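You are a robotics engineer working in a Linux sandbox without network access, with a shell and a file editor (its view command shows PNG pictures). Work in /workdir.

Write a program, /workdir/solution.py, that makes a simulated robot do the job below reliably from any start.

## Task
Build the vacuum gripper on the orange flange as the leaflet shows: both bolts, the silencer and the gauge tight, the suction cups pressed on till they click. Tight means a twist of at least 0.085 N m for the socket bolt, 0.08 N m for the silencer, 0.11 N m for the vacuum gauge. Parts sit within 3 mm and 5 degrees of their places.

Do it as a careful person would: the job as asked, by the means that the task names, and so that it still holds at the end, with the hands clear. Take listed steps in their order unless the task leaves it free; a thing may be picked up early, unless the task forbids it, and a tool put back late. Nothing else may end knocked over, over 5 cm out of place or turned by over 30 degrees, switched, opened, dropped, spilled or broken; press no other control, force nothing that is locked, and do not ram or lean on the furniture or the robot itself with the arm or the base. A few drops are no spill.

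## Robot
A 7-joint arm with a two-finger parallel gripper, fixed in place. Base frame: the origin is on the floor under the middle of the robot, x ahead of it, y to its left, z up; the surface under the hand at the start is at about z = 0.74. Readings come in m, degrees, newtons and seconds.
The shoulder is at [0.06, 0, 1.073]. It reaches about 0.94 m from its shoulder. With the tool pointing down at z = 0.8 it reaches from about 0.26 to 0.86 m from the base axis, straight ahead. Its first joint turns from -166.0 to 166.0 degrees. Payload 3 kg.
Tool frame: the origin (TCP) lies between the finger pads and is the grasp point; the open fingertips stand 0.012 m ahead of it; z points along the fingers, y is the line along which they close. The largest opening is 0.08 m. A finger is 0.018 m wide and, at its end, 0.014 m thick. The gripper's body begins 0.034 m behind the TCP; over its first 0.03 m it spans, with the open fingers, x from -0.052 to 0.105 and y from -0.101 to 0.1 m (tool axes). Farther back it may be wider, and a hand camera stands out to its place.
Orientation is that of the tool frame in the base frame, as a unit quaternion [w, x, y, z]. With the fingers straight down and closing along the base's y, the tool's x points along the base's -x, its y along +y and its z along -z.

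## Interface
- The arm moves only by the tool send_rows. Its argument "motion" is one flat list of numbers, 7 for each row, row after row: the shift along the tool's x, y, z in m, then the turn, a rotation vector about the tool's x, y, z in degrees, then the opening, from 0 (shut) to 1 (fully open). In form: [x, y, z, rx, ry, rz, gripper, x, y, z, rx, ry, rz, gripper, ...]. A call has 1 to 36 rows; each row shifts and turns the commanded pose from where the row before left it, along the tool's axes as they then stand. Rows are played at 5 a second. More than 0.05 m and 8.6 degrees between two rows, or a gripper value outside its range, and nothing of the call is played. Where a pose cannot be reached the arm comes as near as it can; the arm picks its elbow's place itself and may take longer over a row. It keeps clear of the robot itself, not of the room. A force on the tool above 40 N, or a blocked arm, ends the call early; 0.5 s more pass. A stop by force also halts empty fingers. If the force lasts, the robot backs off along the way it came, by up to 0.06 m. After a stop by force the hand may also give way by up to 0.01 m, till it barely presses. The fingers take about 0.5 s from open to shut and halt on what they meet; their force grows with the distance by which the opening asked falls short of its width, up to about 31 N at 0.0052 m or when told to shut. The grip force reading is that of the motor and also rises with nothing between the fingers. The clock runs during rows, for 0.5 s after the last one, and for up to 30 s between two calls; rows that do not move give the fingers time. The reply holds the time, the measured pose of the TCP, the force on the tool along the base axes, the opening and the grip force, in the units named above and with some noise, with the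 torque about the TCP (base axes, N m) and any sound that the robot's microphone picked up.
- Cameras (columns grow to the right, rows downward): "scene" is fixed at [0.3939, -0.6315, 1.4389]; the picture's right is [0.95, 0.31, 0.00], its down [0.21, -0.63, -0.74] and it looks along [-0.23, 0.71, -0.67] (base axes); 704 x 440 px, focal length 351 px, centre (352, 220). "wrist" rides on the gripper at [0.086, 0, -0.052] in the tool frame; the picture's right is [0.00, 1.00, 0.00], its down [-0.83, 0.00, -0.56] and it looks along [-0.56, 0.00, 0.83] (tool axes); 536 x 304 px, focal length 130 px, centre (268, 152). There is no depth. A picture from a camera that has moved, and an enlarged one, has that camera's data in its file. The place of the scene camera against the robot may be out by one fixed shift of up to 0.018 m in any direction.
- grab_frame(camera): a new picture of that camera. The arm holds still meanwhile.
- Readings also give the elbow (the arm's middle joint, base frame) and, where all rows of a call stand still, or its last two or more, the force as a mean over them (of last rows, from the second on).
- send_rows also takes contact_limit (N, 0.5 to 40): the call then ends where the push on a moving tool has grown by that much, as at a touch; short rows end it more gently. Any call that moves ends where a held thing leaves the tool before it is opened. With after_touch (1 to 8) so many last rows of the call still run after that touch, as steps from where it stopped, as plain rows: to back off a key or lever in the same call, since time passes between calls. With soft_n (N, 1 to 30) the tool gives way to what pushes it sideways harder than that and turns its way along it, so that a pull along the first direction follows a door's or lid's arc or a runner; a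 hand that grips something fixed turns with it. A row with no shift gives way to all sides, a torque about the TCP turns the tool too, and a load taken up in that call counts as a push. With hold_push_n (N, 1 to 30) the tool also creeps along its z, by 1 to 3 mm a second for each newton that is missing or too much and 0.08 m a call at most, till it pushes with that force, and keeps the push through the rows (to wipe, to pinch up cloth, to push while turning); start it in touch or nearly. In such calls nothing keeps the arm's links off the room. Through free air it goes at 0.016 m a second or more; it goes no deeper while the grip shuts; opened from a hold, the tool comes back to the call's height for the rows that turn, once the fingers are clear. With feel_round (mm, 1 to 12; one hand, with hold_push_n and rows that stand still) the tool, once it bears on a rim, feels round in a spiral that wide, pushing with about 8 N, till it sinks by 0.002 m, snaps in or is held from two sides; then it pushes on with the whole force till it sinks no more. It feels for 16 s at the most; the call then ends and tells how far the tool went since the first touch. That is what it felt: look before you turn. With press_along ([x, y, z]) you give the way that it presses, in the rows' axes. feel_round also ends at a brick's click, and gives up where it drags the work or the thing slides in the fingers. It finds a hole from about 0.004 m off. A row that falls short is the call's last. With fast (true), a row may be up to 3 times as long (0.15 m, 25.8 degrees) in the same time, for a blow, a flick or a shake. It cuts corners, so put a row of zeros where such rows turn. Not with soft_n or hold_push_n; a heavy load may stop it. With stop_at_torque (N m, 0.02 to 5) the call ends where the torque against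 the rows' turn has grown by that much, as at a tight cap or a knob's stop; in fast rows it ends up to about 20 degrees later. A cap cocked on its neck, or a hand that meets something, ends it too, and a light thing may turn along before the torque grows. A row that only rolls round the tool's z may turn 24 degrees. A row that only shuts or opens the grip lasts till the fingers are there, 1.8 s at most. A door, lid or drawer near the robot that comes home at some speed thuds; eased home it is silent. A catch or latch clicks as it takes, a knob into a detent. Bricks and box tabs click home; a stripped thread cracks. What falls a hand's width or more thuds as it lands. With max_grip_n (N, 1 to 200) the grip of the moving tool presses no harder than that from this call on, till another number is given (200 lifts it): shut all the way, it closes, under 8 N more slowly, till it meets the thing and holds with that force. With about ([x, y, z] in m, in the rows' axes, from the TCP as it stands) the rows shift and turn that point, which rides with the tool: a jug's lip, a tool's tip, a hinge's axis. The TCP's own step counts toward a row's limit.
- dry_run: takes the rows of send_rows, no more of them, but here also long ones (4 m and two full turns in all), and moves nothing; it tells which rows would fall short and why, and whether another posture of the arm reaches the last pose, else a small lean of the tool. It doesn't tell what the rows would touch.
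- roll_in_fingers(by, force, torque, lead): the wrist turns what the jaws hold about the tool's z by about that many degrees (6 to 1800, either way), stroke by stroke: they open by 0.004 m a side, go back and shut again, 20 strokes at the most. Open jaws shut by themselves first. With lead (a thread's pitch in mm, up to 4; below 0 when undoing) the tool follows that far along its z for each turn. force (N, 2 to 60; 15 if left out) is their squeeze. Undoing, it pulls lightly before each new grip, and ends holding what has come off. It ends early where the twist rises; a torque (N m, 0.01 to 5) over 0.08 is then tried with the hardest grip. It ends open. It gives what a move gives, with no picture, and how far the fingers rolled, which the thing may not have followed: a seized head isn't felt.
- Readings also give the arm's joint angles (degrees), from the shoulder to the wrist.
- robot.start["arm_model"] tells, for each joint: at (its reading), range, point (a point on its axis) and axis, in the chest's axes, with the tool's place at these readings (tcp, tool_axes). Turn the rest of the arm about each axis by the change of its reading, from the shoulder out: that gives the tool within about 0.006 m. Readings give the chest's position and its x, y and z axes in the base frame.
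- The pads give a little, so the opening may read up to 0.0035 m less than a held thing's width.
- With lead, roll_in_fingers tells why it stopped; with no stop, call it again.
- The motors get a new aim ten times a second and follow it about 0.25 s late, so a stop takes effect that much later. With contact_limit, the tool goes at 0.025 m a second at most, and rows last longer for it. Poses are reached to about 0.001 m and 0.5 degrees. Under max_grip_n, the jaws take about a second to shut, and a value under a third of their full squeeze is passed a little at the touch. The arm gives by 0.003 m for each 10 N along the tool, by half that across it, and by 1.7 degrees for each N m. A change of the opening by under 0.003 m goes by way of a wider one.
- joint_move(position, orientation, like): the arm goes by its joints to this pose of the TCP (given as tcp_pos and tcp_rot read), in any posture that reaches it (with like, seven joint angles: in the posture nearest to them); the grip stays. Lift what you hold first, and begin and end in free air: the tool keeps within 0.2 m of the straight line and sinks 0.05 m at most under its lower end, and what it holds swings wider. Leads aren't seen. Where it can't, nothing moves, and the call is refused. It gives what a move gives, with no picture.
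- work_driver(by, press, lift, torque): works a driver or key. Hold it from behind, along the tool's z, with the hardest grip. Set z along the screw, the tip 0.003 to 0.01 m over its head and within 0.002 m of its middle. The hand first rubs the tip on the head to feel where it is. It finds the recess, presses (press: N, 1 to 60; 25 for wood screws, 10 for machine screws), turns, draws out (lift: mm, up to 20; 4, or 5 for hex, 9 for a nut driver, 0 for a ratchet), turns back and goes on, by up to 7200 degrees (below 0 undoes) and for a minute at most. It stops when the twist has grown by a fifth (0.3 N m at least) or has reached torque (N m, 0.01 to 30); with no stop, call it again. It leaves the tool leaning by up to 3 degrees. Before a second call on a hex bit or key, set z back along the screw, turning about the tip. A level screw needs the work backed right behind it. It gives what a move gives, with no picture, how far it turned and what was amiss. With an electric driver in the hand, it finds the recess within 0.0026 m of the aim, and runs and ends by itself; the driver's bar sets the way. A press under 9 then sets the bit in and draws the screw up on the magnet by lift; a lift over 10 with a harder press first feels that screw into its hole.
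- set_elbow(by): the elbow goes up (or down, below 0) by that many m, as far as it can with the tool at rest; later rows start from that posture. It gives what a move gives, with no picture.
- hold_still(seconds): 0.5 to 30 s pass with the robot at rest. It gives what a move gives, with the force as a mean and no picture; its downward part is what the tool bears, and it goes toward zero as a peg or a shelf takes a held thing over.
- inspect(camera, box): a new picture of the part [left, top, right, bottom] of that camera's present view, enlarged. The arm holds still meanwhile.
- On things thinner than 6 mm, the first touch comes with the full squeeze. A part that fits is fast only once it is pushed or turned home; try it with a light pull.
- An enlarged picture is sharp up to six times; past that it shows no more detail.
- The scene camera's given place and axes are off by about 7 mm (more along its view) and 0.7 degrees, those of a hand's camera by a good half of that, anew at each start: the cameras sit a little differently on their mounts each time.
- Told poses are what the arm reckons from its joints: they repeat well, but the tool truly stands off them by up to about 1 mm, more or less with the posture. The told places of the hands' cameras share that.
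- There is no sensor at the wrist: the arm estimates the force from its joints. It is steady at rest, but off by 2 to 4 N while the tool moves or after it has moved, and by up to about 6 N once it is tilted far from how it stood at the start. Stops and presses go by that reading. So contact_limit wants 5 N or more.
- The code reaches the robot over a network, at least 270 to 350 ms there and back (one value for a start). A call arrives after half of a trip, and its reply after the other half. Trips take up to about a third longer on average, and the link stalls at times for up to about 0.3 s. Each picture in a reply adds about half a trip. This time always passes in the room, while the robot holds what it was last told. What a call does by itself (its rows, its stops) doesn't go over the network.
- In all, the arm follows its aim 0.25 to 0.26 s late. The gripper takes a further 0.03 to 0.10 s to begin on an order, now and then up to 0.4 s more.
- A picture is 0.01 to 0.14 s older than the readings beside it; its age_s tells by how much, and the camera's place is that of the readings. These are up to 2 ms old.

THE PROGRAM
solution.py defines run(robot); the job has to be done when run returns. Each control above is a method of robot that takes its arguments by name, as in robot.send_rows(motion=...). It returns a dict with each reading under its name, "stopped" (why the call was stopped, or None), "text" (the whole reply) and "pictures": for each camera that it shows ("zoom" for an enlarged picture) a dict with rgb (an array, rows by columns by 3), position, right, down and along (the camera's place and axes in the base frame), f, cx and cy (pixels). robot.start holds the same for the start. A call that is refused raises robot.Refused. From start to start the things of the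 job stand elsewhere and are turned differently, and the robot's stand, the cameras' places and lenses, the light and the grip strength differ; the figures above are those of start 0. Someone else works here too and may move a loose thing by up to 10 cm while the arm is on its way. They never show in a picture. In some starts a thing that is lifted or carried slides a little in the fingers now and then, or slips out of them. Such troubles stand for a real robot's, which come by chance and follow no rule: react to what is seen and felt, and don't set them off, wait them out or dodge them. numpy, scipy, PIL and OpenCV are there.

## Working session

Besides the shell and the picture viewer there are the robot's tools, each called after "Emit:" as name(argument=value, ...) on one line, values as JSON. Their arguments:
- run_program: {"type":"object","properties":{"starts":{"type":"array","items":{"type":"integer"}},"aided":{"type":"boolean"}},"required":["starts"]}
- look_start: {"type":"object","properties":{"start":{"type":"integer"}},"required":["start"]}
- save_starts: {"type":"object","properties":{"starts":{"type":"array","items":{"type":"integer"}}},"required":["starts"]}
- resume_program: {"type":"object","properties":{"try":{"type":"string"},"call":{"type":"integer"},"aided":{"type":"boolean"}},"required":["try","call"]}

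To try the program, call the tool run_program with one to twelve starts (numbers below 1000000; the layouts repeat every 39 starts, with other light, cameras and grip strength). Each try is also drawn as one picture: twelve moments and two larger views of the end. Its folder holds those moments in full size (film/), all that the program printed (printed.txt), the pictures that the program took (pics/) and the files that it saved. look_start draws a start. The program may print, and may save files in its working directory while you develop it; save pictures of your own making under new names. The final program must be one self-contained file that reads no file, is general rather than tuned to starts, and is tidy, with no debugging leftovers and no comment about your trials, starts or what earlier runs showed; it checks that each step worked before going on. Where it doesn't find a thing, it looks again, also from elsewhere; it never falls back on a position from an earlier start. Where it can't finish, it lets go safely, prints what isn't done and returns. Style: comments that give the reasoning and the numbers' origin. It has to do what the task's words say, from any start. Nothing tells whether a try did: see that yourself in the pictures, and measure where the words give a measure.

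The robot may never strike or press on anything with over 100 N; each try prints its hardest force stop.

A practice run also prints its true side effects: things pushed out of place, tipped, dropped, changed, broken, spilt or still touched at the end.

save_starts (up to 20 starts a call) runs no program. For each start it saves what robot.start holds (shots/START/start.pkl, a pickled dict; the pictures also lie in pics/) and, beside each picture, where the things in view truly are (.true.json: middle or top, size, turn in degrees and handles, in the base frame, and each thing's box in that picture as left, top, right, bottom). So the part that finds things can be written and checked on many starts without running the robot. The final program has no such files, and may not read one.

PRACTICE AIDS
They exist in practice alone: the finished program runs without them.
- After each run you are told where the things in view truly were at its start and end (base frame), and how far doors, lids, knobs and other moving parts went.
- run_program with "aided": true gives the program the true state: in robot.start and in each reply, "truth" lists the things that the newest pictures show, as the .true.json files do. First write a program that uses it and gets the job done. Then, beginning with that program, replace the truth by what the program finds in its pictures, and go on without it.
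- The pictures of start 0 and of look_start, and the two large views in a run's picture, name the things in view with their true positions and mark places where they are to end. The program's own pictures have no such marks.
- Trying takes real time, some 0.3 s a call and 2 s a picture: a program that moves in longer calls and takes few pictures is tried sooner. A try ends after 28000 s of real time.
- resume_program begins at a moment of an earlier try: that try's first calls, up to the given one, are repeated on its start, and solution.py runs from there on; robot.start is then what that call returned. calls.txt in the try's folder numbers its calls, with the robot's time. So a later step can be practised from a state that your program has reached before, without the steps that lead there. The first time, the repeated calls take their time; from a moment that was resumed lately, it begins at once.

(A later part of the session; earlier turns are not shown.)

```bash
cd /workdir && cat src/40_shapes.py src/50_fit.py
```

```text
# ---------------------------------------------------------------- shapes of the things

class Shape:
    """A thing as turned bodies and slabs, with the edges that show in pictures.

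    turned: (x, y, [(radius, z), ...]) with z rising; their outlines are edges too.
    slabs:  (low corner, high corner); with a `rounding`, their outlines are edges too.
    rings:  (x, y, z, radius) circles, and lines: (from, to), that show as edges.
    """

    def __init__(self, turned=(), slabs=(), rings=(), lines=(), outlined=True, rounding=0.0):
        self.cones = [(x, y, *a, *b) for x, y, profile in turned for a, b in zip(profile, profile[1:]) if b[1] > a[1]]
        self.slabs = [np.array(slab, float) for slab in slabs]
        self.rings, self.lines, self.outlined, self.rounding = list(rings), list(lines), outlined, rounding
        self.length = max([cone[5] for cone in self.cones] + [high[2] for _, high in self.slabs])

    def edges(self, eye):
        """Points on the edges, and the edges' directions there, as seen from `eye`."""
        points, along = [], []
        for x, y, z, radius in self.rings:
            angle = np.linspace(0, 2 * np.pi, int(np.clip(5 * radius, 20, 72)), endpoint=False)
            cos, sin = np.cos(angle), np.sin(angle)
            points.append(np.c_[x + radius * cos, y + radius * sin, z + 0 * cos])
            along.append(np.c_[-sin, cos, 0 * cos])
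        lines = list(self.lines)
        for x, y, r0, z0, r1, z1 in self.cones if self.outlined else ():
            # A line of sight grazes a cone where the cone's radius at eye level is its tangent's foot.
            grazing = (r0 + (r1 - r0) * (eye[2] - z0) / (z1 - z0)) / max(np.hypot(eye[0] - x, eye[1] - y), 1e-6)
            if z1 - z0 > 2.5 and abs(grazing) < 1:
                for angle in np.arctan2(eye[1] - y, eye[0] - x) + np.arccos(grazing) * np.array([1, -1]):
                    cos, sin = np.cos(angle), np.sin(angle)
                    lines.append(((x + r0 * cos, y + r0 * sin, z0), (x + r1 * cos, y + r1 * sin, z1)))
        for slab in self.slabs if self.rounding else ():
            # Each rounded edge is a rod along an edge of the slab's core.
            corners = dots(*(slab + [[self.rounding], [-self.rounding]]).T)
            for start, end in itertools.combinations(corners, 2):
                if (start != end).sum() == 1:
                    out = np.cross(end - start, eye - start)
                    out *= self.rounding / np.linalg.norm(out)
                    lines += [(start + out, end + out), (start - out, end - out)]
        for start, end in np.array(lines, float):
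            length = np.linalg.norm(end - start)
            count = int(np.clip(length / 1.5, 2, 30))
            points.append(start + np.outer((np.arange(count) + 0.5) / count, end - start))
            along.append(np.tile((end - start) / length, (count, 1)))
        return np.concatenate(points), np.concatenate(along)

    def contains(self, points, grown=-0.15):
        """Which points lie inside; it is taken a little smaller, so that it does not hide its own edges."""
        inside = np.zeros(points.shape[:-1], bool)
        height = points[..., 2]
        for x, y, r0, z0, r1, z1 in self.cones:
            level = (height > z0 - grown) & (height < z1 + grown)
            near = points[level]
            radius = np.interp(near[:, 2], (z0, z1), (r0, r1)) + grown
            inside[level] |= (near[:, 0] - x) ** 2 + (near[:, 1] - y) ** 2 < radius ** 2
        for low, high in self.slabs:
            beyond = np.maximum(low - points, points - high) + self.rounding
            if self.rounding:
                inside |= np.linalg.norm(np.maximum(beyond, 0), axis=-1) < self.rounding + grown
            else:
                inside |= (beyond < grown).all(-1)
        return inside

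    def pieces(self, step):
        """For each of its convex pieces, points all over the surface."""
        for x, y, r0, z0, r1, z1 in self.cones:
            levels = [(np.interp(z, (z0, z1), (r0, r1)), z) for z in span(z0, z1, step)]
            levels += [(r, z) for edge, z in ((r0, z0), (r1, z1)) for r in span(0, edge, step)[:-1]]
            yield np.concatenate([hoop(radius, z, x, y, step) for radius, z in levels])
        for low, high in self.slabs:
            block = grid(*(span(a, b, step) for a, b in zip(low, high))).reshape(-1, 3)
            yield block[((block == low) | (block == high)).any(1)]

    def skin(self, step=4.0):
        """Points all over the surface, for reckoning clearances."""
        return np.concatenate(list(self.pieces(step)))


def hoop(radius, z, x=0.0, y=0.0, step=6.0):
    """Points round a level circle."""
    angle = np.linspace(0, 2 * np.pi, max(int(2 * np.pi * radius / step), 6 if radius else 1), endpoint=False)
    return np.c_[x + radius * np.cos(angle), y + radius * np.sin(angle), z + 0 * angle]


def dots(xs, ys, zs):
    """The points of a lattice."""
    return grid(xs, ys, zs).reshape(-1, 3).astype(float)


def rod(radius, low, high, x=0.0, y=0.0):
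    return x, y, [(radius, low), (radius, high)]


def border(half_x, half_y, z, corner):
    """The four straight edges of a rectangle with rounded corners."""
    return [edge for side in (1, -1) for edge in (
        ((corner - half_x, side * half_y, z), (half_x - corner, side * half_y, z)),
        ((side * half_x, corner - half_y, z), (side * half_x, half_y - corner, z)))]


# All sizes were measured in close-up pictures. Bolts and dowels lie on a circle of 19 mm;
# the thick dowel is on the +y side, and so disc and plate go on in one way only.
BOLT_PLACES = ((19.0, 0.0), (-19.0, 0.0))
STEM_PLACES = tuple(itertools.product((70.0, -70.0), (28.0, -28.0)))
PORT_PLACE = (45.0, 0.0)
FLANGE_TOP = BENCH + 50.0

# The flange's frame lies in its top face.
FLANGE = Shape(
    turned=[rod(32, -42, -19), rod(29, -19, 0), rod(8, 0, 4), rod(4, 0, 24, y=19), rod(2.5, 0, 24, y=-19)],
    slabs=[((-55, -45, -50), (55, 45, -42))],
    rings=[(0, 0, 0, 28.9)] + [(x, y, 0, 3.1) for x, y in BOLT_PLACES]
    + [(x, y, -40.7, 4.9) for x in (45, -45) for y in (35, -35)],
    outlined=False)
FLANGE_FACE = Shape(turned=[rod(32, -42, -19), rod(29, -19, 0)],
                    rings=[(0, 0, 0, 29), (0, 0, -19, 32), (0, 0, -42, 32)])
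DOWELS = Shape(turned=[rod(4, 0, 23, y=19), rod(2.5, 0, 23, y=-19)], rings=[(0, 19, 23, 4), (0, -19, 23, 2.5)])

DISC = Shape(
    turned=[rod(28.4, 0, 14)],
    rings=[(0, 0, 14, 28.4), (0, 0, 0, 28.4), (0, 0, 14, 8.5), (0, 19, 14, 4.4), (0, -19, 14, 2.9)]
    + [(x, y, 14, 3.45) for x, y in BOLT_PLACES])
PLATE = Shape(
    turned=[rod(10, 7, 26.5), rod(7.45, 7, 37.6, *PORT_PLACE), rod(6, 7, 22, x=-45)]
    + [(x, y, [(5, 7), (5, 39.6), (3.3, 39.6), (3.3, 46.5)]) for x, y in STEM_PLACES],
    slabs=[((-84, -41, 0), (84, 41, 7))],
    rings=[(0, 19, 7, 4.3), (0, -19, 7, 2.75), (0, 0, 26.1, 6.2), (*PORT_PLACE, 37.1, 4.6), (*PORT_PLACE, 37.6, 7.45)]
    + [(x, y, 7, 3.35) for x, y in BOLT_PLACES] + [(x, y, 46.2, 3.3) for x, y in STEM_PLACES],
    lines=border(84, 41, 7, 12))
BOLT = Shape(turned=[(0, 0, [(1.8, 0), (3, 1.8), (3, 26.2), (4.85, 26.2), (4.85, 31.9)])],
             rings=[(0, 0, 31.9, 4.85), (0, 0, 26.2, 4.85), (0, 0, 1.8, 3)])
CARTRIDGE = Shape(turned=[(0, 0, [(5, 0), (5.9, 1), (6, 34.7), (4.5, 36.2)])],
                  rings=[(0, 0, 36.2, 2.2), (0, 0, 34.7, 6), (0, 0, 1, 5.9)])
SILENCER = Shape(turned=[(0, 0, [(13.3, 0), (13, 25.6), (11.8, 27)])],
                 rings=[(0, 0, 27, 11.8), (0, 0, 25.6, 13), (0, 0, 0.5, 13.3)])
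GAUGE = Shape(turned=[(0, 0, [(4.4, 0), (4.4, 6), (5.8, 6), (5.8, 14.4),
                              (13.8, 14.4), (14.8, 16.4), (14.8, 25.2), (13.8, 27.3)])],
              rings=[(0, 0, 27.3, 12.5), (0, 0, 24.9, 14.8), (0, 0, 14.4, 13.8), (0, 0, 6, 5.8), (0, 0, 0.4, 4.4)])
CUP = Shape(turned=[(0, 0, [(7.2, 0), (7.5, 1.2), (7.5, 10.8), (13, 14), (13, 15.5), (8.5, 19.8), (15, 25), (15, 26)])],
            rings=[(0, 0, 26, 15), (0, 0, 25, 15), (0, 0, 14, 13), (0, 0, 0.3, 7.2)])

KEY = Shape(turned=[rod(2.8, 0, 78)], slabs=[((-28, -9, 78), (28, 9, 96))], rings=[(0, 0, 0.3, 2.7)], rounding=4.5)
SHAFT = Shape(turned=[rod(2.8, 0, 78)], rings=KEY.rings)
HANDLE, HANDLE_LEVEL = Shape(slabs=[((-28, -9, -9), (28, 9, 9))], rounding=4.5), 87
KEY_SEAT = shift(50, 0, 5) @ turn(z=90)  # the key stands in the drilled block with its handle across it
BLOCK = Shape(slabs=[((-68, -24, 0), (68, 24, 22))], lines=border(68, 24, 22, 3),
              rings=[(x, 0, 22, radius) for x, radius in ((50, 3.3), (12, 6.3), (-20, 3.2), (-50, 3.2))])
BOARD = Shape(turned=[rod(3, 8, 15, x) for x in (-69, -23, 23, 69)], slabs=[((-95, -22, 0), (95, 22, 8))],
              lines=border(95, 22, 8, 3), outlined=False)
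STAND = Shape(turned=[rod(19, 0, 10)], rings=[(0, 0, 10, 19), (0, 0, 10, 4.4)])
LEAFLET = Shape(slabs=[((-215, 0, 0), (215, 3, 318))])  # its frame leans back with it


def finger_slabs(opening):
    """The fingers in the tool's frame: a 14 mm tip, and a shank that bends outward by 12 mm."""
    slabs = []
    for side in (1, -1):
        for half_x, inner, outer, z0, z1 in ((9, 0, 14, -7, 12), (10, 3, 20, -15, -7), (10.5, 8, 26, -34, -15)):
            y0, y1 = sorted((side * (opening / 2 + inner), side * (opening / 2 + outer)))
            slabs.append(((-half_x, y0, z0), (half_x, y1, z1)))
    return slabs


# The rest of the hand, from side views: body, the box on its back, camera, the camera's stalk, wrist.
HAND_SLABS = [((-21, -101, -60), (21, 101, -34)), ((-28, -103, -135), (28, 103, -60)),
              ((-54, -19, -85), (-28, 19, -47)), ((74, -19, -88), (102, 19, -51)), ((74, -19, -90), (112, 19, -62)),
              ((28, -8, -104), (74, 8, -68)), ((-45, -45, -200), (45, 45, -112))]


def hand_shape(opening):
    return Shape(slabs=finger_slabs(opening) + HAND_SLABS[:1])


# ---------------------------------------------------------------- fitting shapes to pictures

RAY_STEPS = np.r_[np.arange(1, 10, 1.0), np.arange(10, 110, 2.0)]  # a line of sight is tested this far from its end
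HAND_STEPS = np.arange(60, 125, 4.0)  # the hand stands this far from its camera


def in_sight(points, eye, bodies):
    """Which points none of the (shape, pose) bodies hides from `eye`."""
    rays = eye - points
    lengths = np.linalg.norm(rays, axis=1, keepdims=True)
    steps = np.c_[np.minimum(RAY_STEPS, lengths), np.maximum(lengths - HAND_STEPS, 1)]
    path = points[:, None] + (rays / lengths)[:, None] * steps[..., None]
    hidden = np.zeros(len(points), bool)
    for shape, pose in bodies:
        hidden |= shape.contains(place(invert(pose), path)).any(1)
    return ~hidden


class Outline:
    """The edges of a shape that one picture should show, and where it does show them."""

    def __init__(self, shape, pose, view, others=()):
        self.view = view
        eye = view.pose[:3, 3]
        points, along = shape.edges(place(invert(pose), eye))
        world = place(pose, points)
        keep = in_sight(world, eye, [(shape, pose), *others, *getattr(view, "screens", ())])
        keep &= view.shows(view.project(world))
        self.points, self.along = points[keep], along[keep]
        self.scale = view.focal / np.linalg.norm(pose[:3, 3] - eye)  # pixels per mm

    def drawn(self, pose):
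        """Pixels of the edge points and the edges' normals there."""
        pixels = self.view.project(place(pose, self.points))
        tangent = self.view.project(place(pose, self.points + 0.1 * self.along)) - pixels
        tangent /= np.linalg.norm(tangent, axis=1, keepdims=True) + 1e-9
        return pixels, tangent[:, ::-1] * [-1, 1]

    def scores(self, poses, blur):
        """For each pose, how well edges of the right direction lie under the outline (0 to 1)."""
        if not len(self.points):
            return np.zeros(len(poses))
        field, poses = self.view.gradient(round(blur * self.scale, 1)), np.array(poses)
        world = self.points @ poses[:, :3, :3].transpose(0, 2, 1) + poses[:, None, :3, 3]
        pixels = self.view.project(world)
        ahead = self.view.project(world + 0.1 * self.along @ poses[:, :3, :3].transpose(0, 2, 1))
        tx, ty = np.moveaxis(ahead - pixels, -1, 0)
        seen = self.view.sample(field, pixels)
        across = (seen[..., 0] * (ty * ty - tx * tx) - seen[..., 1] * 2 * tx * ty) / (tx * tx + ty * ty + 1e-12)
        strength = np.sqrt(np.maximum(across, 0)) * self.view.shows(pixels)
        return (strength / (strength + 8)).mean(1)

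    def match(self, pose, reach):
        """Look across each edge, up to `reach` mm, for the strongest step in colour."""
        pixels, self.normals = self.drawn(pose)
        if not len(pixels):
            self.found, self.weights = pixels, np.zeros(0)
            return
        reach = max(2.0, reach * self.scale)
        offsets = np.arange(-reach - 1, reach + 1.01, 0.5)
        across = pixels[:, None] + self.normals[:, None] * offsets[:, None]
        sideways = self.normals[:, None, ::-1] * [1, -1]
        profile = sum(self.view.sample(self.view.smooth, across + side * sideways) for side in (-1, 0, 1)) / 3
        slope = np.linalg.norm(profile[:, 2:] - profile[:, :-2], axis=2)
        before, middle, after, offsets = slope[:, :-2], slope[:, 1:-1], slope[:, 2:], offsets[2:-2]
        merit = middle * (middle >= before) * (middle > after) * np.exp(-(offsets / reach) ** 2)
        best = np.arange(len(pixels)), merit.argmax(1)
        bend = np.minimum(before[best] - 2 * middle[best] + after[best], -1e-6)
        offset = offsets[best[1]] + 0.25 * (before[best] - after[best]) / bend
        self.found = pixels + self.normals * offset[:, None]
        # Steps under 4 grey levels a pixel are grain; from 25 on they count in full.
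        self.weights = np.minimum(1, middle[best] / 25) * (middle[best] > 4) * (merit[best] > 0)

    def misses(self, pose, camera=None):
        """How many pixels each edge point lies beside the edge that was matched to it."""
        return ((self.view.project(place(pose, self.points), camera) - self.found) * self.normals).sum(1)

    def borne_out(self, pose):
        """Which edge points have a picture edge within 0.3 mm (or a pixel)."""
        return (self.weights > 0) & (np.abs(self.misses(pose)) < max(1.0, 0.3 * self.scale))


def solve_robustly(misses, weights, spread, start, slack):
    """Gauss-Newton with Cauchy weights; `spread` is how far each value is expected from zero."""
    values, free = start.copy(), np.flatnonzero(spread)
    for _ in range(4):
        now = misses(values)
        effect = np.stack([(misses(values + 0.01 * np.eye(len(values))[i]) - now) / 0.01 for i in free], 1)
        # Neighbouring edge points err alike, so each counts as if it were 2 pixels uncertain.
        weight = weights / (1 + (now / slack) ** 2) / 2.0 ** 2
        prior = np.diag(1 / spread[free] ** 2)
        values[free] -= np.linalg.solve(effect.T * weight @ effect + prior,
                                        effect.T * weight @ now + prior @ values[free])
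    return values


class Fit:
    """A shape's pose fitted to pictures.

    spread:  how far the guess may be out, as shifts along and turns about the axes of the frame `about`.
    reaches: how far, in each round, a picture's edges are sought beside the shape's.
    support: the share of its edges that the pictures bear out. A true pose gets 0.7 to 0.95, one that is
             a few mm out up to 0.55, and bare ground under 0.25; the bounds in this program follow from that.
    """

    def __init__(self, shape, pose, views, spread, others=(), reaches=(1.5, 0.8, 0.5, 0.4), about=np.eye(4)):
        spread, values = np.array(spread, float), np.zeros(6)
        pivot, back = pose @ about, invert(about)
        for round_, reach in enumerate(reaches):
            if round_ in (0, 2):
                self.outlines = [Outline(shape, pose, view, others) for view in views]
            for outline in self.outlines:
                outline.match(pose, reach)
            values = solve_robustly(
                lambda six: np.concatenate([outline.misses(pivot @ nudge(six) @ back) for outline in self.outlines]),
                np.concatenate([outline.weights for outline in self.outlines]), spread, values, max(0.6, 1.5 * reach))
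            pose = pivot @ nudge(values) @ back
        good = [outline.borne_out(pose) for outline in self.outlines]
        self.pose = pose
        self.support = sum(map(np.sum, good)) / max(sum(map(len, good)), 20)
        # A picture in which nearly all of it is hidden speaks neither for nor against.
        self.last_support = (good[-1].sum() + 5) / (len(good[-1]) + 10)


def best_of(shape, poses, views, others=(), blur=0.4):
    """The pose, of many that are alike, under which the pictures show the most of a shape."""
    middle = poses[len(poses) // 2]
    scores = sum(Outline(shape, middle, view, others).scores(poses, blur) for view in views)
    return poses[int(np.argmax(scores))]


def shifted(pose, reach, step):
    """A pose moved about on the bench."""
    return [shift(x, y) @ pose for x in span(-reach, reach, step) for y in span(-reach, reach, step)]


def spun(pose, reach, step):
    """A pose turned about its own z."""
    return [pose @ turn(z=angle) for angle in span(-reach, reach, step)]


def search(shape, pose, views, reach, others=()):
    """Slide a shape over the bench, coarsely and then finely, to where it shows best."""
    step = max(0.7, reach / 20)
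    pose = best_of(shape, shifted(pose, reach, step), views, others, blur=step / 2)
    return best_of(shape, shifted(pose, 1.5 * step, step / 2), views, others, blur=step / 4)


def hunt(shape, pose, views, spread, about=np.eye(4), others=()):
    """Search in six ways at once: a cloud of poses is drawn ever more tightly round its best ones."""
    dice, outlines = np.random.default_rng(0), [Outline(shape, pose, view, others) for view in views]
    pivot, back, best = pose @ about, invert(about), np.zeros((1, 6))
    for width, blur in ((1.0, 1.2), (0.4, 0.8), (0.2, 0.5), (0.1, 0.3)):
        cloud = best[dice.integers(len(best), size=2000)] + dice.normal(size=(2000, 6)) * spread * width
        poses = [pivot @ nudge(six) @ back for six in cloud]
        best = cloud[np.argsort(-sum(outline.scores(poses, blur) for outline in outlines))[:30]]
    return pivot @ nudge(best[0]) @ back


def pattern(marks, pose, view, others):
    """How much fine pattern a picture shows at these points on a round part's side; NaN if they hardly show."""
    eye = place(invert(pose), view.pose[:3, 3])
    points = place(pose, marks[marks[:, :2] @ eye[:2] > 0.75 * np.hypot(*marks[0, :2]) * np.hypot(*eye[:2])])
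    shown = in_sight(points, view.pose[:3, 3], [*others, *view.screens])
    if shown.mean() < 0.4 or np.hypot(*eye[:2]) < 0.3 * np.linalg.norm(eye):
        return np.nan
    light, scale = np.log(view.smooth.sum(2) + 20), view.focal / np.linalg.norm(eye)
    fine = cv2.GaussianBlur(light, (0, 0), 0.12 * scale) - cv2.GaussianBlur(light, (0, 0), 0.5 * scale)
    return np.abs(view.sample(fine, view.project(points[shown])[None])).mean()


def calibrate(views, flange):
    """The hand camera's correction and the flange's pose, from pictures of the flange all round.

    Turning the wrist over a fixed thing shows where the camera sits against the hand's axis.
    Its height cannot be told from the flange's, so the flange is held at its known height.
    """
    outlines = []
    for view in views:
        guesses = [search(FLANGE, raised(flange, by), [view], 24) for by in (-7, 0, 7)]
        fit = max((Fit(FLANGE, guess, [view], (5, 5, 5, 1, 1, 3), reaches=(2.5, 1.5, 0.8, 0.5)) for guess in guesses),
                  key=lambda fit: fit.support)
        if fit.support > 0.6:
            outlines += fit.outlines
    if len(outlines) < len(views) - 1:
        raise Trouble("the flange does not show well enough to calibrate the hand camera")

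    def misses(values):
        """Six values correct the camera, six more the flange."""
        return np.concatenate([outline.misses(flange @ nudge(values[6:]), outline.view.told @ nudge(values[:6]))
                               for outline in outlines])

    values = np.zeros(12)
    weights = np.concatenate([outline.weights for outline in outlines])
    for slack in (30, 3, 0.8):
        values = solve_robustly(misses, weights, np.array([5, 5, 5, 1, 1, 1, 20, 20, 0, 0, 0, 5.0]), values, slack)
    return nudge(values[:6]), flange @ nudge(values[6:])
```

```bash
cd /workdir && cat src/60_find.py
```

```text
# ---------------------------------------------------------------- finding the things

SEEN, CLOTH, RED, GREEN, BLUE, YELLOW, BRASS, WOOD, WHITE, GREY, DARK, BLACK = (1 << bit for bit in range(12))
ANY_PAINT = (1 << 12) - 1


def spot_flange(view):
    """How well, and about where, a picture shows something orange with blue bench all round it."""
    ground = grid(span(-400, 1000, 4), span(-1000, 1000, 4), [BENCH + 22])[:, :, 0]
    pixels = view.project(ground)
    _, red, blue = np.moveaxis(view.sample(tints(view), pixels), -1, 0)
    orange = view.shows(pixels) & (red > 0.5) & (red < 1.3) & (blue < -0.15)
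    bench = view.shows(pixels) & (blue - red > 0.08) & (blue > -0.02)
    radius = np.linalg.norm(grid(span(-120, 120, 4), span(-120, 120, 4)), axis=-1)

    def share(mask, within):
        return cv2.filter2D(mask.astype(np.float32), -1, (within / within.sum()).astype(np.float32))

    score = np.minimum(share(orange, radius < 42), 0.15) * share(bench, (radius > 70) & (radius < 115)) ** 3
    score = ndimage.gaussian_filter(score, 3)
    return score.max(), ground[np.unravel_index(score.argmax(), score.shape)]


def tints(view):
    """Logarithms of brightness, of red against green and of blue against green."""
    red, green, blue = np.moveaxis(np.log(view.smooth + 8), -1, 0)
    return np.dstack([green, red - green, blue - green])


def sort_paints(view, cloth):
    """Mark each pixel with its paints. They are told against the bench's blue, which cancels the light.

    The bounds lie about midway between the values that the paints take in pictures.
    """
    tint = tints(view)
    bare = np.abs(tint[..., 1:] - cloth[1:]).max(-1) < 0.08
    light, red, blue = np.moveaxis(tint - (np.median(tint[bare], 0) if bare.mean() > 0.02 else cloth), -1, 0)
    neutral = (np.abs(red - 0.15) < 0.1) & (np.abs(blue + 0.13) < 0.12)
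    dull = (np.abs(red) < 0.35) & (np.abs(blue) < 0.25)
    warm = (red > 0.22) & (red < 0.6)
    view.paints = (SEEN + CLOTH * ((np.abs(red + 0.02) < 0.09) & (np.abs(blue - 0.03) < 0.1) & (light > -0.75))
                   + RED * (red > 0.9) + GREEN * ((red < -0.4) & (blue < 0.0)) + BLUE * ((red < -0.15) & (blue > 0.28))
                   + YELLOW * (warm & (blue < -1.0)) + BRASS * (warm & (blue < -0.55))
                   + WOOD * (warm & (blue < -0.28) & (blue > -0.75))
                   + WHITE * (neutral & (light > 0.15)) + GREY * (neutral & (light > -0.7))
                   + DARK * (dull & (light < -0.35)) + BLACK * (dull & (light < -0.7))).astype(np.uint16)


def paints_at(view, points):
    """The paints that a picture shows at these points; 0 where it tells nothing."""
    pixels = view.project(points)
    shown = view.shows(pixels, 0)
    column, row = np.moveaxis(np.rint(pixels * shown[..., None]).astype(int), -1, 0)
    return view.paints[row, column] * shown


def wipe(view, shape, pose, paints=ANY_PAINT):
    """Take the pixels that a known thing explains out of the search for others."""
    cover = np.zeros(view.paints.shape, np.uint8)
    for piece in shape.pieces(6.0):
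        points = place(pose, piece)
        points = points[(points - view.pose[:3, 3]) @ view.pose[:3, 2] > 5]
        if len(points):
            cv2.fillConvexPoly(cover, cv2.convexHull(np.rint(view.project(points)).astype(np.int32)), 1)
    cover = cv2.dilate(cover, np.ones((5, 5), np.uint8)) > 0
    view.paints[cover & (view.paints & paints > 0)] = 0


class Kind:
    """A kind of thing.

    patches: (paint, points) that tell it in pictures; the first is the one that is looked for.
    paints:  all that it shows.
    tilts:   the angles of its axis from upright at which it can rest on the bench.
    spin:    after how many degrees about its axis it looks the same again; 0 if it is round.
    marks:   points on rings or ribs near its bottom, where its outline does not tell the ends apart.
    """

    def __init__(self, name, shape, patches, paints, tilts=(0,), spin=0, marks=None):
        self.name, self.shape, self.patches, self.paints = name, shape, patches, paints
        self.spin, self.marks = spin, marks
        self.skin = shape.skin(4.0 if shape.length < 100 else 10.0)
        self.middle = np.array([0, 0, shape.length / 2])
        self.rests = []
        for tilt in tilts:
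            rest = turn(x=-tilt) @ shift(*-self.middle)
            self.rests.append(raised(rest, -place(rest, self.skin)[:, 2].min()))

    def likeness(self, poses, views):
        """For each pose, how far the pictures show the patches in their paints (0 to 1)."""
        poses, product = np.array(poses), 1.0
        for paint, points in self.patches:
            world = points @ poses[:, :3, :3].transpose(0, 2, 1) + poses[:, None, :3, 3]
            seen = np.concatenate([paints_at(view, world) for view in views], 1)
            # A patch that is hidden in nearly all pictures counts as half missing.
            doubt = 0.2 * len(points)
            product = product * ((seen & paint > 0).sum(1) + doubt / 2) / ((seen > 0).sum(1) + doubt)
        return product ** (1 / len(self.patches))


class Thing:
    """One thing of a kind at a pose; `mounted` once it is built in."""

    def __init__(self, kind, pose, mounted=False):
        self.kind, self.pose, self.mounted = kind, pose, mounted
        self.perched = False  # loose, but caught on the way to its seat

    @property
    def middle(self):
        return place(self.pose, self.kind.middle)

    @property
    def skin(self):
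        return place(self.pose, self.kind.skin)

    @property
    def body(self):
        return self.kind.shape, self.pose


def lies(pose):
    """Whether a part is on its side, not on its foot or its head."""
    return 20 < tilt_of(pose) < 160


def hoops(*levels, step=6.0):
    """Points on (radius, z) circles round a part's axis."""
    return np.concatenate([hoop(radius, z, step=step) for radius, z in levels])


METAL = WHITE | GREY | BLACK
flange_kind = Kind("flange", FLANGE, [], METAL | WOOD | BRASS)
leaflet_kind = Kind("leaflet", LEAFLET,
                    [(GREY, dots(span(-208, 208, 26), [0], (5, 12, 60))),
                     (CLOTH, np.r_[dots(span(-208, 208, 26), [-6], [-4]), dots((-223, 223), [0], span(4, 40, 6))])],
                    ANY_PAINT, tilts=[34], spin=360)
key_kind = Kind("hex key", KEY, [(YELLOW, dots(span(-25, 25, 7), (-6, 6), (81, 93)))],
                YELLOW | BRASS | METAL, tilts=(0, 90), spin=180)
block_kind = Kind("drilled block", BLOCK, [(WOOD, dots(span(-64, 64, 16), (-20, -10, 10, 20), (3, 21)))],
                  WOOD | BRASS | BLACK, spin=180)
board_kind = Kind("peg board", BOARD, [(WOOD, dots(span(-91, 91, 13), (-18, -8, 8, 18), [8]))], WOOD | METAL, spin=180)
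stand_kind = Kind("gauge stand", STAND, [(WOOD, hoops((9, 10), (17, 10))), (CLOTH, hoops((30, 5)))],
                  WOOD | BRASS | BLACK)
plate_kind = Kind("gripper plate", PLATE,
                  [(GREY, dots(span(-78, 78, 13), (-37, -14, 14, 37), [7])), (BRASS, hoop(5, 20, *PORT_PLACE, 3)),
                   (BRASS, np.concatenate([dots([x], [y], span(12, 42, 6)) for x, y in STEM_PLACES]))],
                  METAL | BRASS | WOOD | BLUE, spin=360)
disc_kind = Kind("adapter disc", DISC, [(RED, hoops((12.5, 14), (26, 14), (26, 2)))], RED | BLACK)
cup_kind = Kind("suction cup", CUP, [(GREEN, hoops((5, 2), (5, 7), (11, 15.6), (8, 22), (13.5, 25)))],
                GREEN | BLACK, tilts=(0, 180, 79, 67))
# A dial that stands on edge is in shade and looks grey; where it faces away, the brass stub shows instead.
gauge_kind = Kind("vacuum gauge", GAUGE,
                  [(METAL | DARK, hoops((5, 27), (10, 27), (13, 17), (13, 22))), (DARK, hoops((14.2, 18), (14.2, 25))),
                   (GREY | BRASS, hoops((6, 27), (10.5, 27), (3, 2), (3, 6), (3, 10)))],
                  METAL | BRASS | WOOD, tilts=(0, 180, 90, 55))
# From afar the silencer's ends look alike, so it is taken to be upright until its ribs are seen.
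silencer_kind = Kind("silencer", SILENCER, [(GREY, hoops((5, 27), (11, 26), (11.5, 14), (11.5, 2)))],
                     METAL, tilts=(0, 90), marks=hoops(*[(13.05, z) for z in span(5, 9.5, 1)], step=0.5))
cartridge_kind = Kind("ejector cartridge", CARTRIDGE, [(BLUE, hoops(*[(4, z) for z in span(2, 34, 5)]))],
                      BLUE | BLACK, tilts=(0, 180, 90),
                      marks=hoops(*[(6, ring + z) for ring in (5, 15) for z in span(-1, 1, 0.25)], step=1))
bolt_kind = Kind("socket bolt", BOLT, [(BLACK, hoops(*[(1.2, z) for z in span(2, 24, 4)], (3.2, 27), (3.2, 31)))],
                 BLACK, tilts=(0, 180, 86))

# Large things come first, since they explain pixels that look like the small ones.
INVENTORY = ((block_kind, 1), (board_kind, 1), (plate_kind, 1), (disc_kind, 1), (stand_kind, 1), (cup_kind, 4),
             (gauge_kind, 1), (silencer_kind, 1), (cartridge_kind, 1), (bolt_kind, 2))


def floor_at(points, things):
    """The height of what would bear a part at these places: the bench, or a flat thing on it."""
    floor = np.full(points.shape[:-1], BENCH)
    for thing in things:
        local = place(invert(thing.pose), points)[..., :2]
        for low, high in thing.kind.shape.slabs if thing.kind not in (key_kind, leaflet_kind) else ():
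            over = ((local > low[:2]) & (local < high[:2])).all(-1)
            floor[over] = np.maximum(floor[over], thing.pose[2, 3] + high[2])
    return floor


def sweep(kind, rest, spot, views, reach, spin=360):
    """The likest pose of a thing that rests near `spot`, and its likeness."""
    size = np.ptp(place(rest, kind.skin)[:, :2], axis=0).max() / 2
    turning = kind.spin or 0 < tilt_of(rest) < 179
    swing = spin / 2 if turning else 0
    while True:
        step = reach / 4
        twist = np.degrees(step / size)
        offsets = dots(span(-reach, reach, step), span(-reach, reach, step), [0])
        poses = np.array([spot @ turn(z=angle) for angle in (span(-swing, swing, twist) if swing else [0])])
        poses = np.repeat(poses[None], len(offsets), 0)
        poses[..., :3, 3] += offsets[:, None]
        poses = poses.reshape(-1, 4, 4)
        scores = kind.likeness(poses @ rest, views)
        # Of poses that score alike, the middle one is the best guess.
        best = poses[scores >= scores.max() - 0.005]
        spot = best[np.linalg.norm(best[:, :3, 3] - best[:, :3, 3].mean(0), axis=1).argmin()]
        if step < 1.2:
            return spot @ rest, scores.max()
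        reach, swing = 1.4 * step, 1.4 * twist * bool(swing)


def settle(kind, pose, views, things, reaches=(2.5, 1.5, 1.0, 0.7)):
    """Fit a resting thing by its edges: it may shift and turn on the bench, but hardly rise."""
    level = invert(pose) @ shift(*place(pose, kind.middle))
    turning = kind.spin or 1 < tilt_of(pose) < 179
    near = [thing.body for thing in things if np.linalg.norm(thing.middle - pose[:3, 3]) < 200]
    return Fit(kind.shape, pose, views, (4, 4, 1.5, 0, 0, 5 * bool(turning)), near, reaches, level)


class Search:
    """Finds things on the bench in a set of painted views, round those that are known."""

    STEP = 3.0  # of the map of the bench; half the width of a bolt

    def __init__(self, views, bench, known):
        self.views, self.things = views, []
        # The bench is 1.3 m wide and 0.7 m deep, with the flange near its middle.
        self.ground = place(bench, grid(span(-600, 700, self.STEP), span(-400, 450, self.STEP), [-50])[:, :, 0])
        cloth = sum(paints_at(view, self.ground) & CLOTH > 0 for view in views) > 0
        patches, _ = ndimage.label(ndimage.binary_opening(cloth, iterations=3))
        largest = np.argwhere(patches == np.bincount(patches.ravel())[1:].argmax() + 1)
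        area = cv2.fillConvexPoly(np.zeros(cloth.shape, np.uint8), cv2.convexHull(largest[:, ::-1].astype(np.int32)), 1)
        self.area = ndimage.binary_erosion(area, iterations=3)
        self.yellow = self.thickest_yellow()
        for thing in known:
            self.add(thing)

    def thickest_yellow(self):
        """Points that fill the thickest thing that is yellow from all sides, which is the key's handle."""
        space = self.ground[::2, ::2, None] + UP * span(3, 183, 6)[:, None]
        seen = np.array([paints_at(view, space) for view in self.views])
        yellow = ((seen & YELLOW > 0).sum(0) > 0.7 * (seen > 0).sum(0) + 0.4) & self.area[::2, ::2, None]
        thickness = ndimage.gaussian_filter(yellow.astype(float), 1.3)
        core = space[np.unravel_index(thickness.argmax(), yellow.shape)]
        return space[yellow & (thickness > 0.55 * thickness.max()) & (np.linalg.norm(space - core, axis=-1) < 45)]

    def add(self, thing):
        """Count a thing as found, and take its pixels out of the search."""
        self.things.append(thing)
        for view in self.views:
            wipe(view, *thing.body, thing.kind.paints)

    def spots(self, kind, count):
        """Places where all views agree on the kind's paint."""
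        paint, points = kind.patches[0]
        floor = self.ground.copy()
        floor[..., 2] = floor_at(floor, self.things)
        votes = 0
        for rest in kind.rests:
            seen = np.array([paints_at(view, floor + UP * place(rest, points)[:, 2].mean()) for view in self.views])
            votes = np.maximum(votes, ((seen & paint > 0).sum(0) / ((seen > 0).sum(0) + 0.5)) ** 2)
        size = np.linalg.norm(points[:, :2], axis=1).mean() / self.STEP
        votes = ndimage.gaussian_filter(votes * self.area, max(0.7, 0.7 * size))
        peaks = (votes == ndimage.maximum_filter(votes, int(size) + 5)) & (votes > 0.15 * votes.max())
        return floor[peaks][np.argsort(-votes[peaks])[:count]]

    def find(self, kind, count):
        """Add up to `count` things of a kind. Returns how many were found."""
        guesses, found = [], 0
        for spot in self.spots(kind, count + 3):
            reach = 40 if kind.spin else 12
            for rest in kind.rests:
                pose, likeness = sweep(kind, rest, shift(*spot), self.views, reach)
                if likeness > 0.45:
                    if kind is block_kind:
                        pose = search(kind.shape, pose, self.views, 10)
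                    fit = settle(kind, pose, self.views, self.things)
                    # Where two ways of standing look alike, upright is the likelier.
                    merit = likeness * (0.3 + fit.support) * (1.0 if tilt_of(rest) < 1 else 0.9)
                    # From so far off, the height of what it rests on is known better than the pictures tell it.
                    guesses.append((merit, Thing(kind, raised(fit.pose, pose[2, 3] - fit.pose[2, 3]))))
        # A true find has a merit of 0.65 to 1.25, a look-alike mostly under 0.5.
        for merit, thing in sorted(guesses, key=lambda guess: -guess[0]):
            if found < count and merit > 0.55 and kind.likeness([thing.pose], self.views)[0] > 0.45 and all(
                    np.linalg.norm(thing.middle - other.middle) > 10 for other in self.things):
                self.add(thing)
                found += 1
        return found

    def find_key(self, block, held):
        """Settle which end of the block is the key's, and add the key unless it is held. False if it is missing."""
        ways = block.pose, block.pose @ turn(z=180)
        poses = [pose for way in ways for pose in spun(way @ KEY_SEAT, 90, 2)]
        scores = key_kind.likeness(poses, self.views)
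        if scores.max() > 0.4 and not held:
            block.pose = ways[2 * scores.argmax() // len(poses)]
            # The hole's play lets it lean by up to 6 degrees.
            pose = hunt(KEY, poses[scores.argmax()], self.views, (0.5, 0.5, 0, 4, 4, 15), others=[block.body])
            self.add(Thing(key_kind, pose))
            return True
        block.pose = max(ways, key=lambda way: settle(block_kind, way, self.views, [], (0.7, 0.7)).support)
        return held or self.find_fallen_key()

    def find_fallen_key(self):
        """A fallen key may lie on anything, so its handle is fitted first and its shaft sought all round that."""
        if len(self.yellow) < 20:
            return False
        middle, views = self.yellow.mean(0), self.views
        near = [thing.body for thing in self.things if np.linalg.norm(thing.middle - middle) < 200]
        along = np.linalg.svd(self.yellow - middle)[2][0]
        handle = shift(*middle) @ turn(z=azimuth(along)) @ turn(y=-np.degrees(np.arcsin(along[2])))
        handle = hunt(HANDLE, handle, views, (4, 3, 3, 30, 10, 10), others=near)

        def evidence(pose):
            # A hidden shaft must not pass for a seen one, so edge points are counted up; bare ground scores 0.15.
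            outlines = [Outline(SHAFT, pose, view, near + [(HANDLE, handle)]) for view in views]
            return sum((outline.scores([pose], 0.8)[0] - 0.15) * len(outline.points) for outline in outlines)

        poses = [handle @ turn(x=angle) @ turn(y=skew) @ shift(z=-HANDLE_LEVEL)
                 for angle in range(0, 360, 3) for skew in (-2, 0, 2)]
        pose = max((pose for pose in poses if pose[2, 3] > BENCH - 6), key=evidence)
        pose = hunt(KEY, pose, views, (1, 1, 1, 2, 2, 3), shift(z=HANDLE_LEVEL), near)
        fit = Fit(KEY, pose, views, (1, 1, 1, 1, 1, 1), near)
        if fit.support > 0.5:
            self.add(Thing(key_kind, fit.pose))
        return fit.support > 0.5
```

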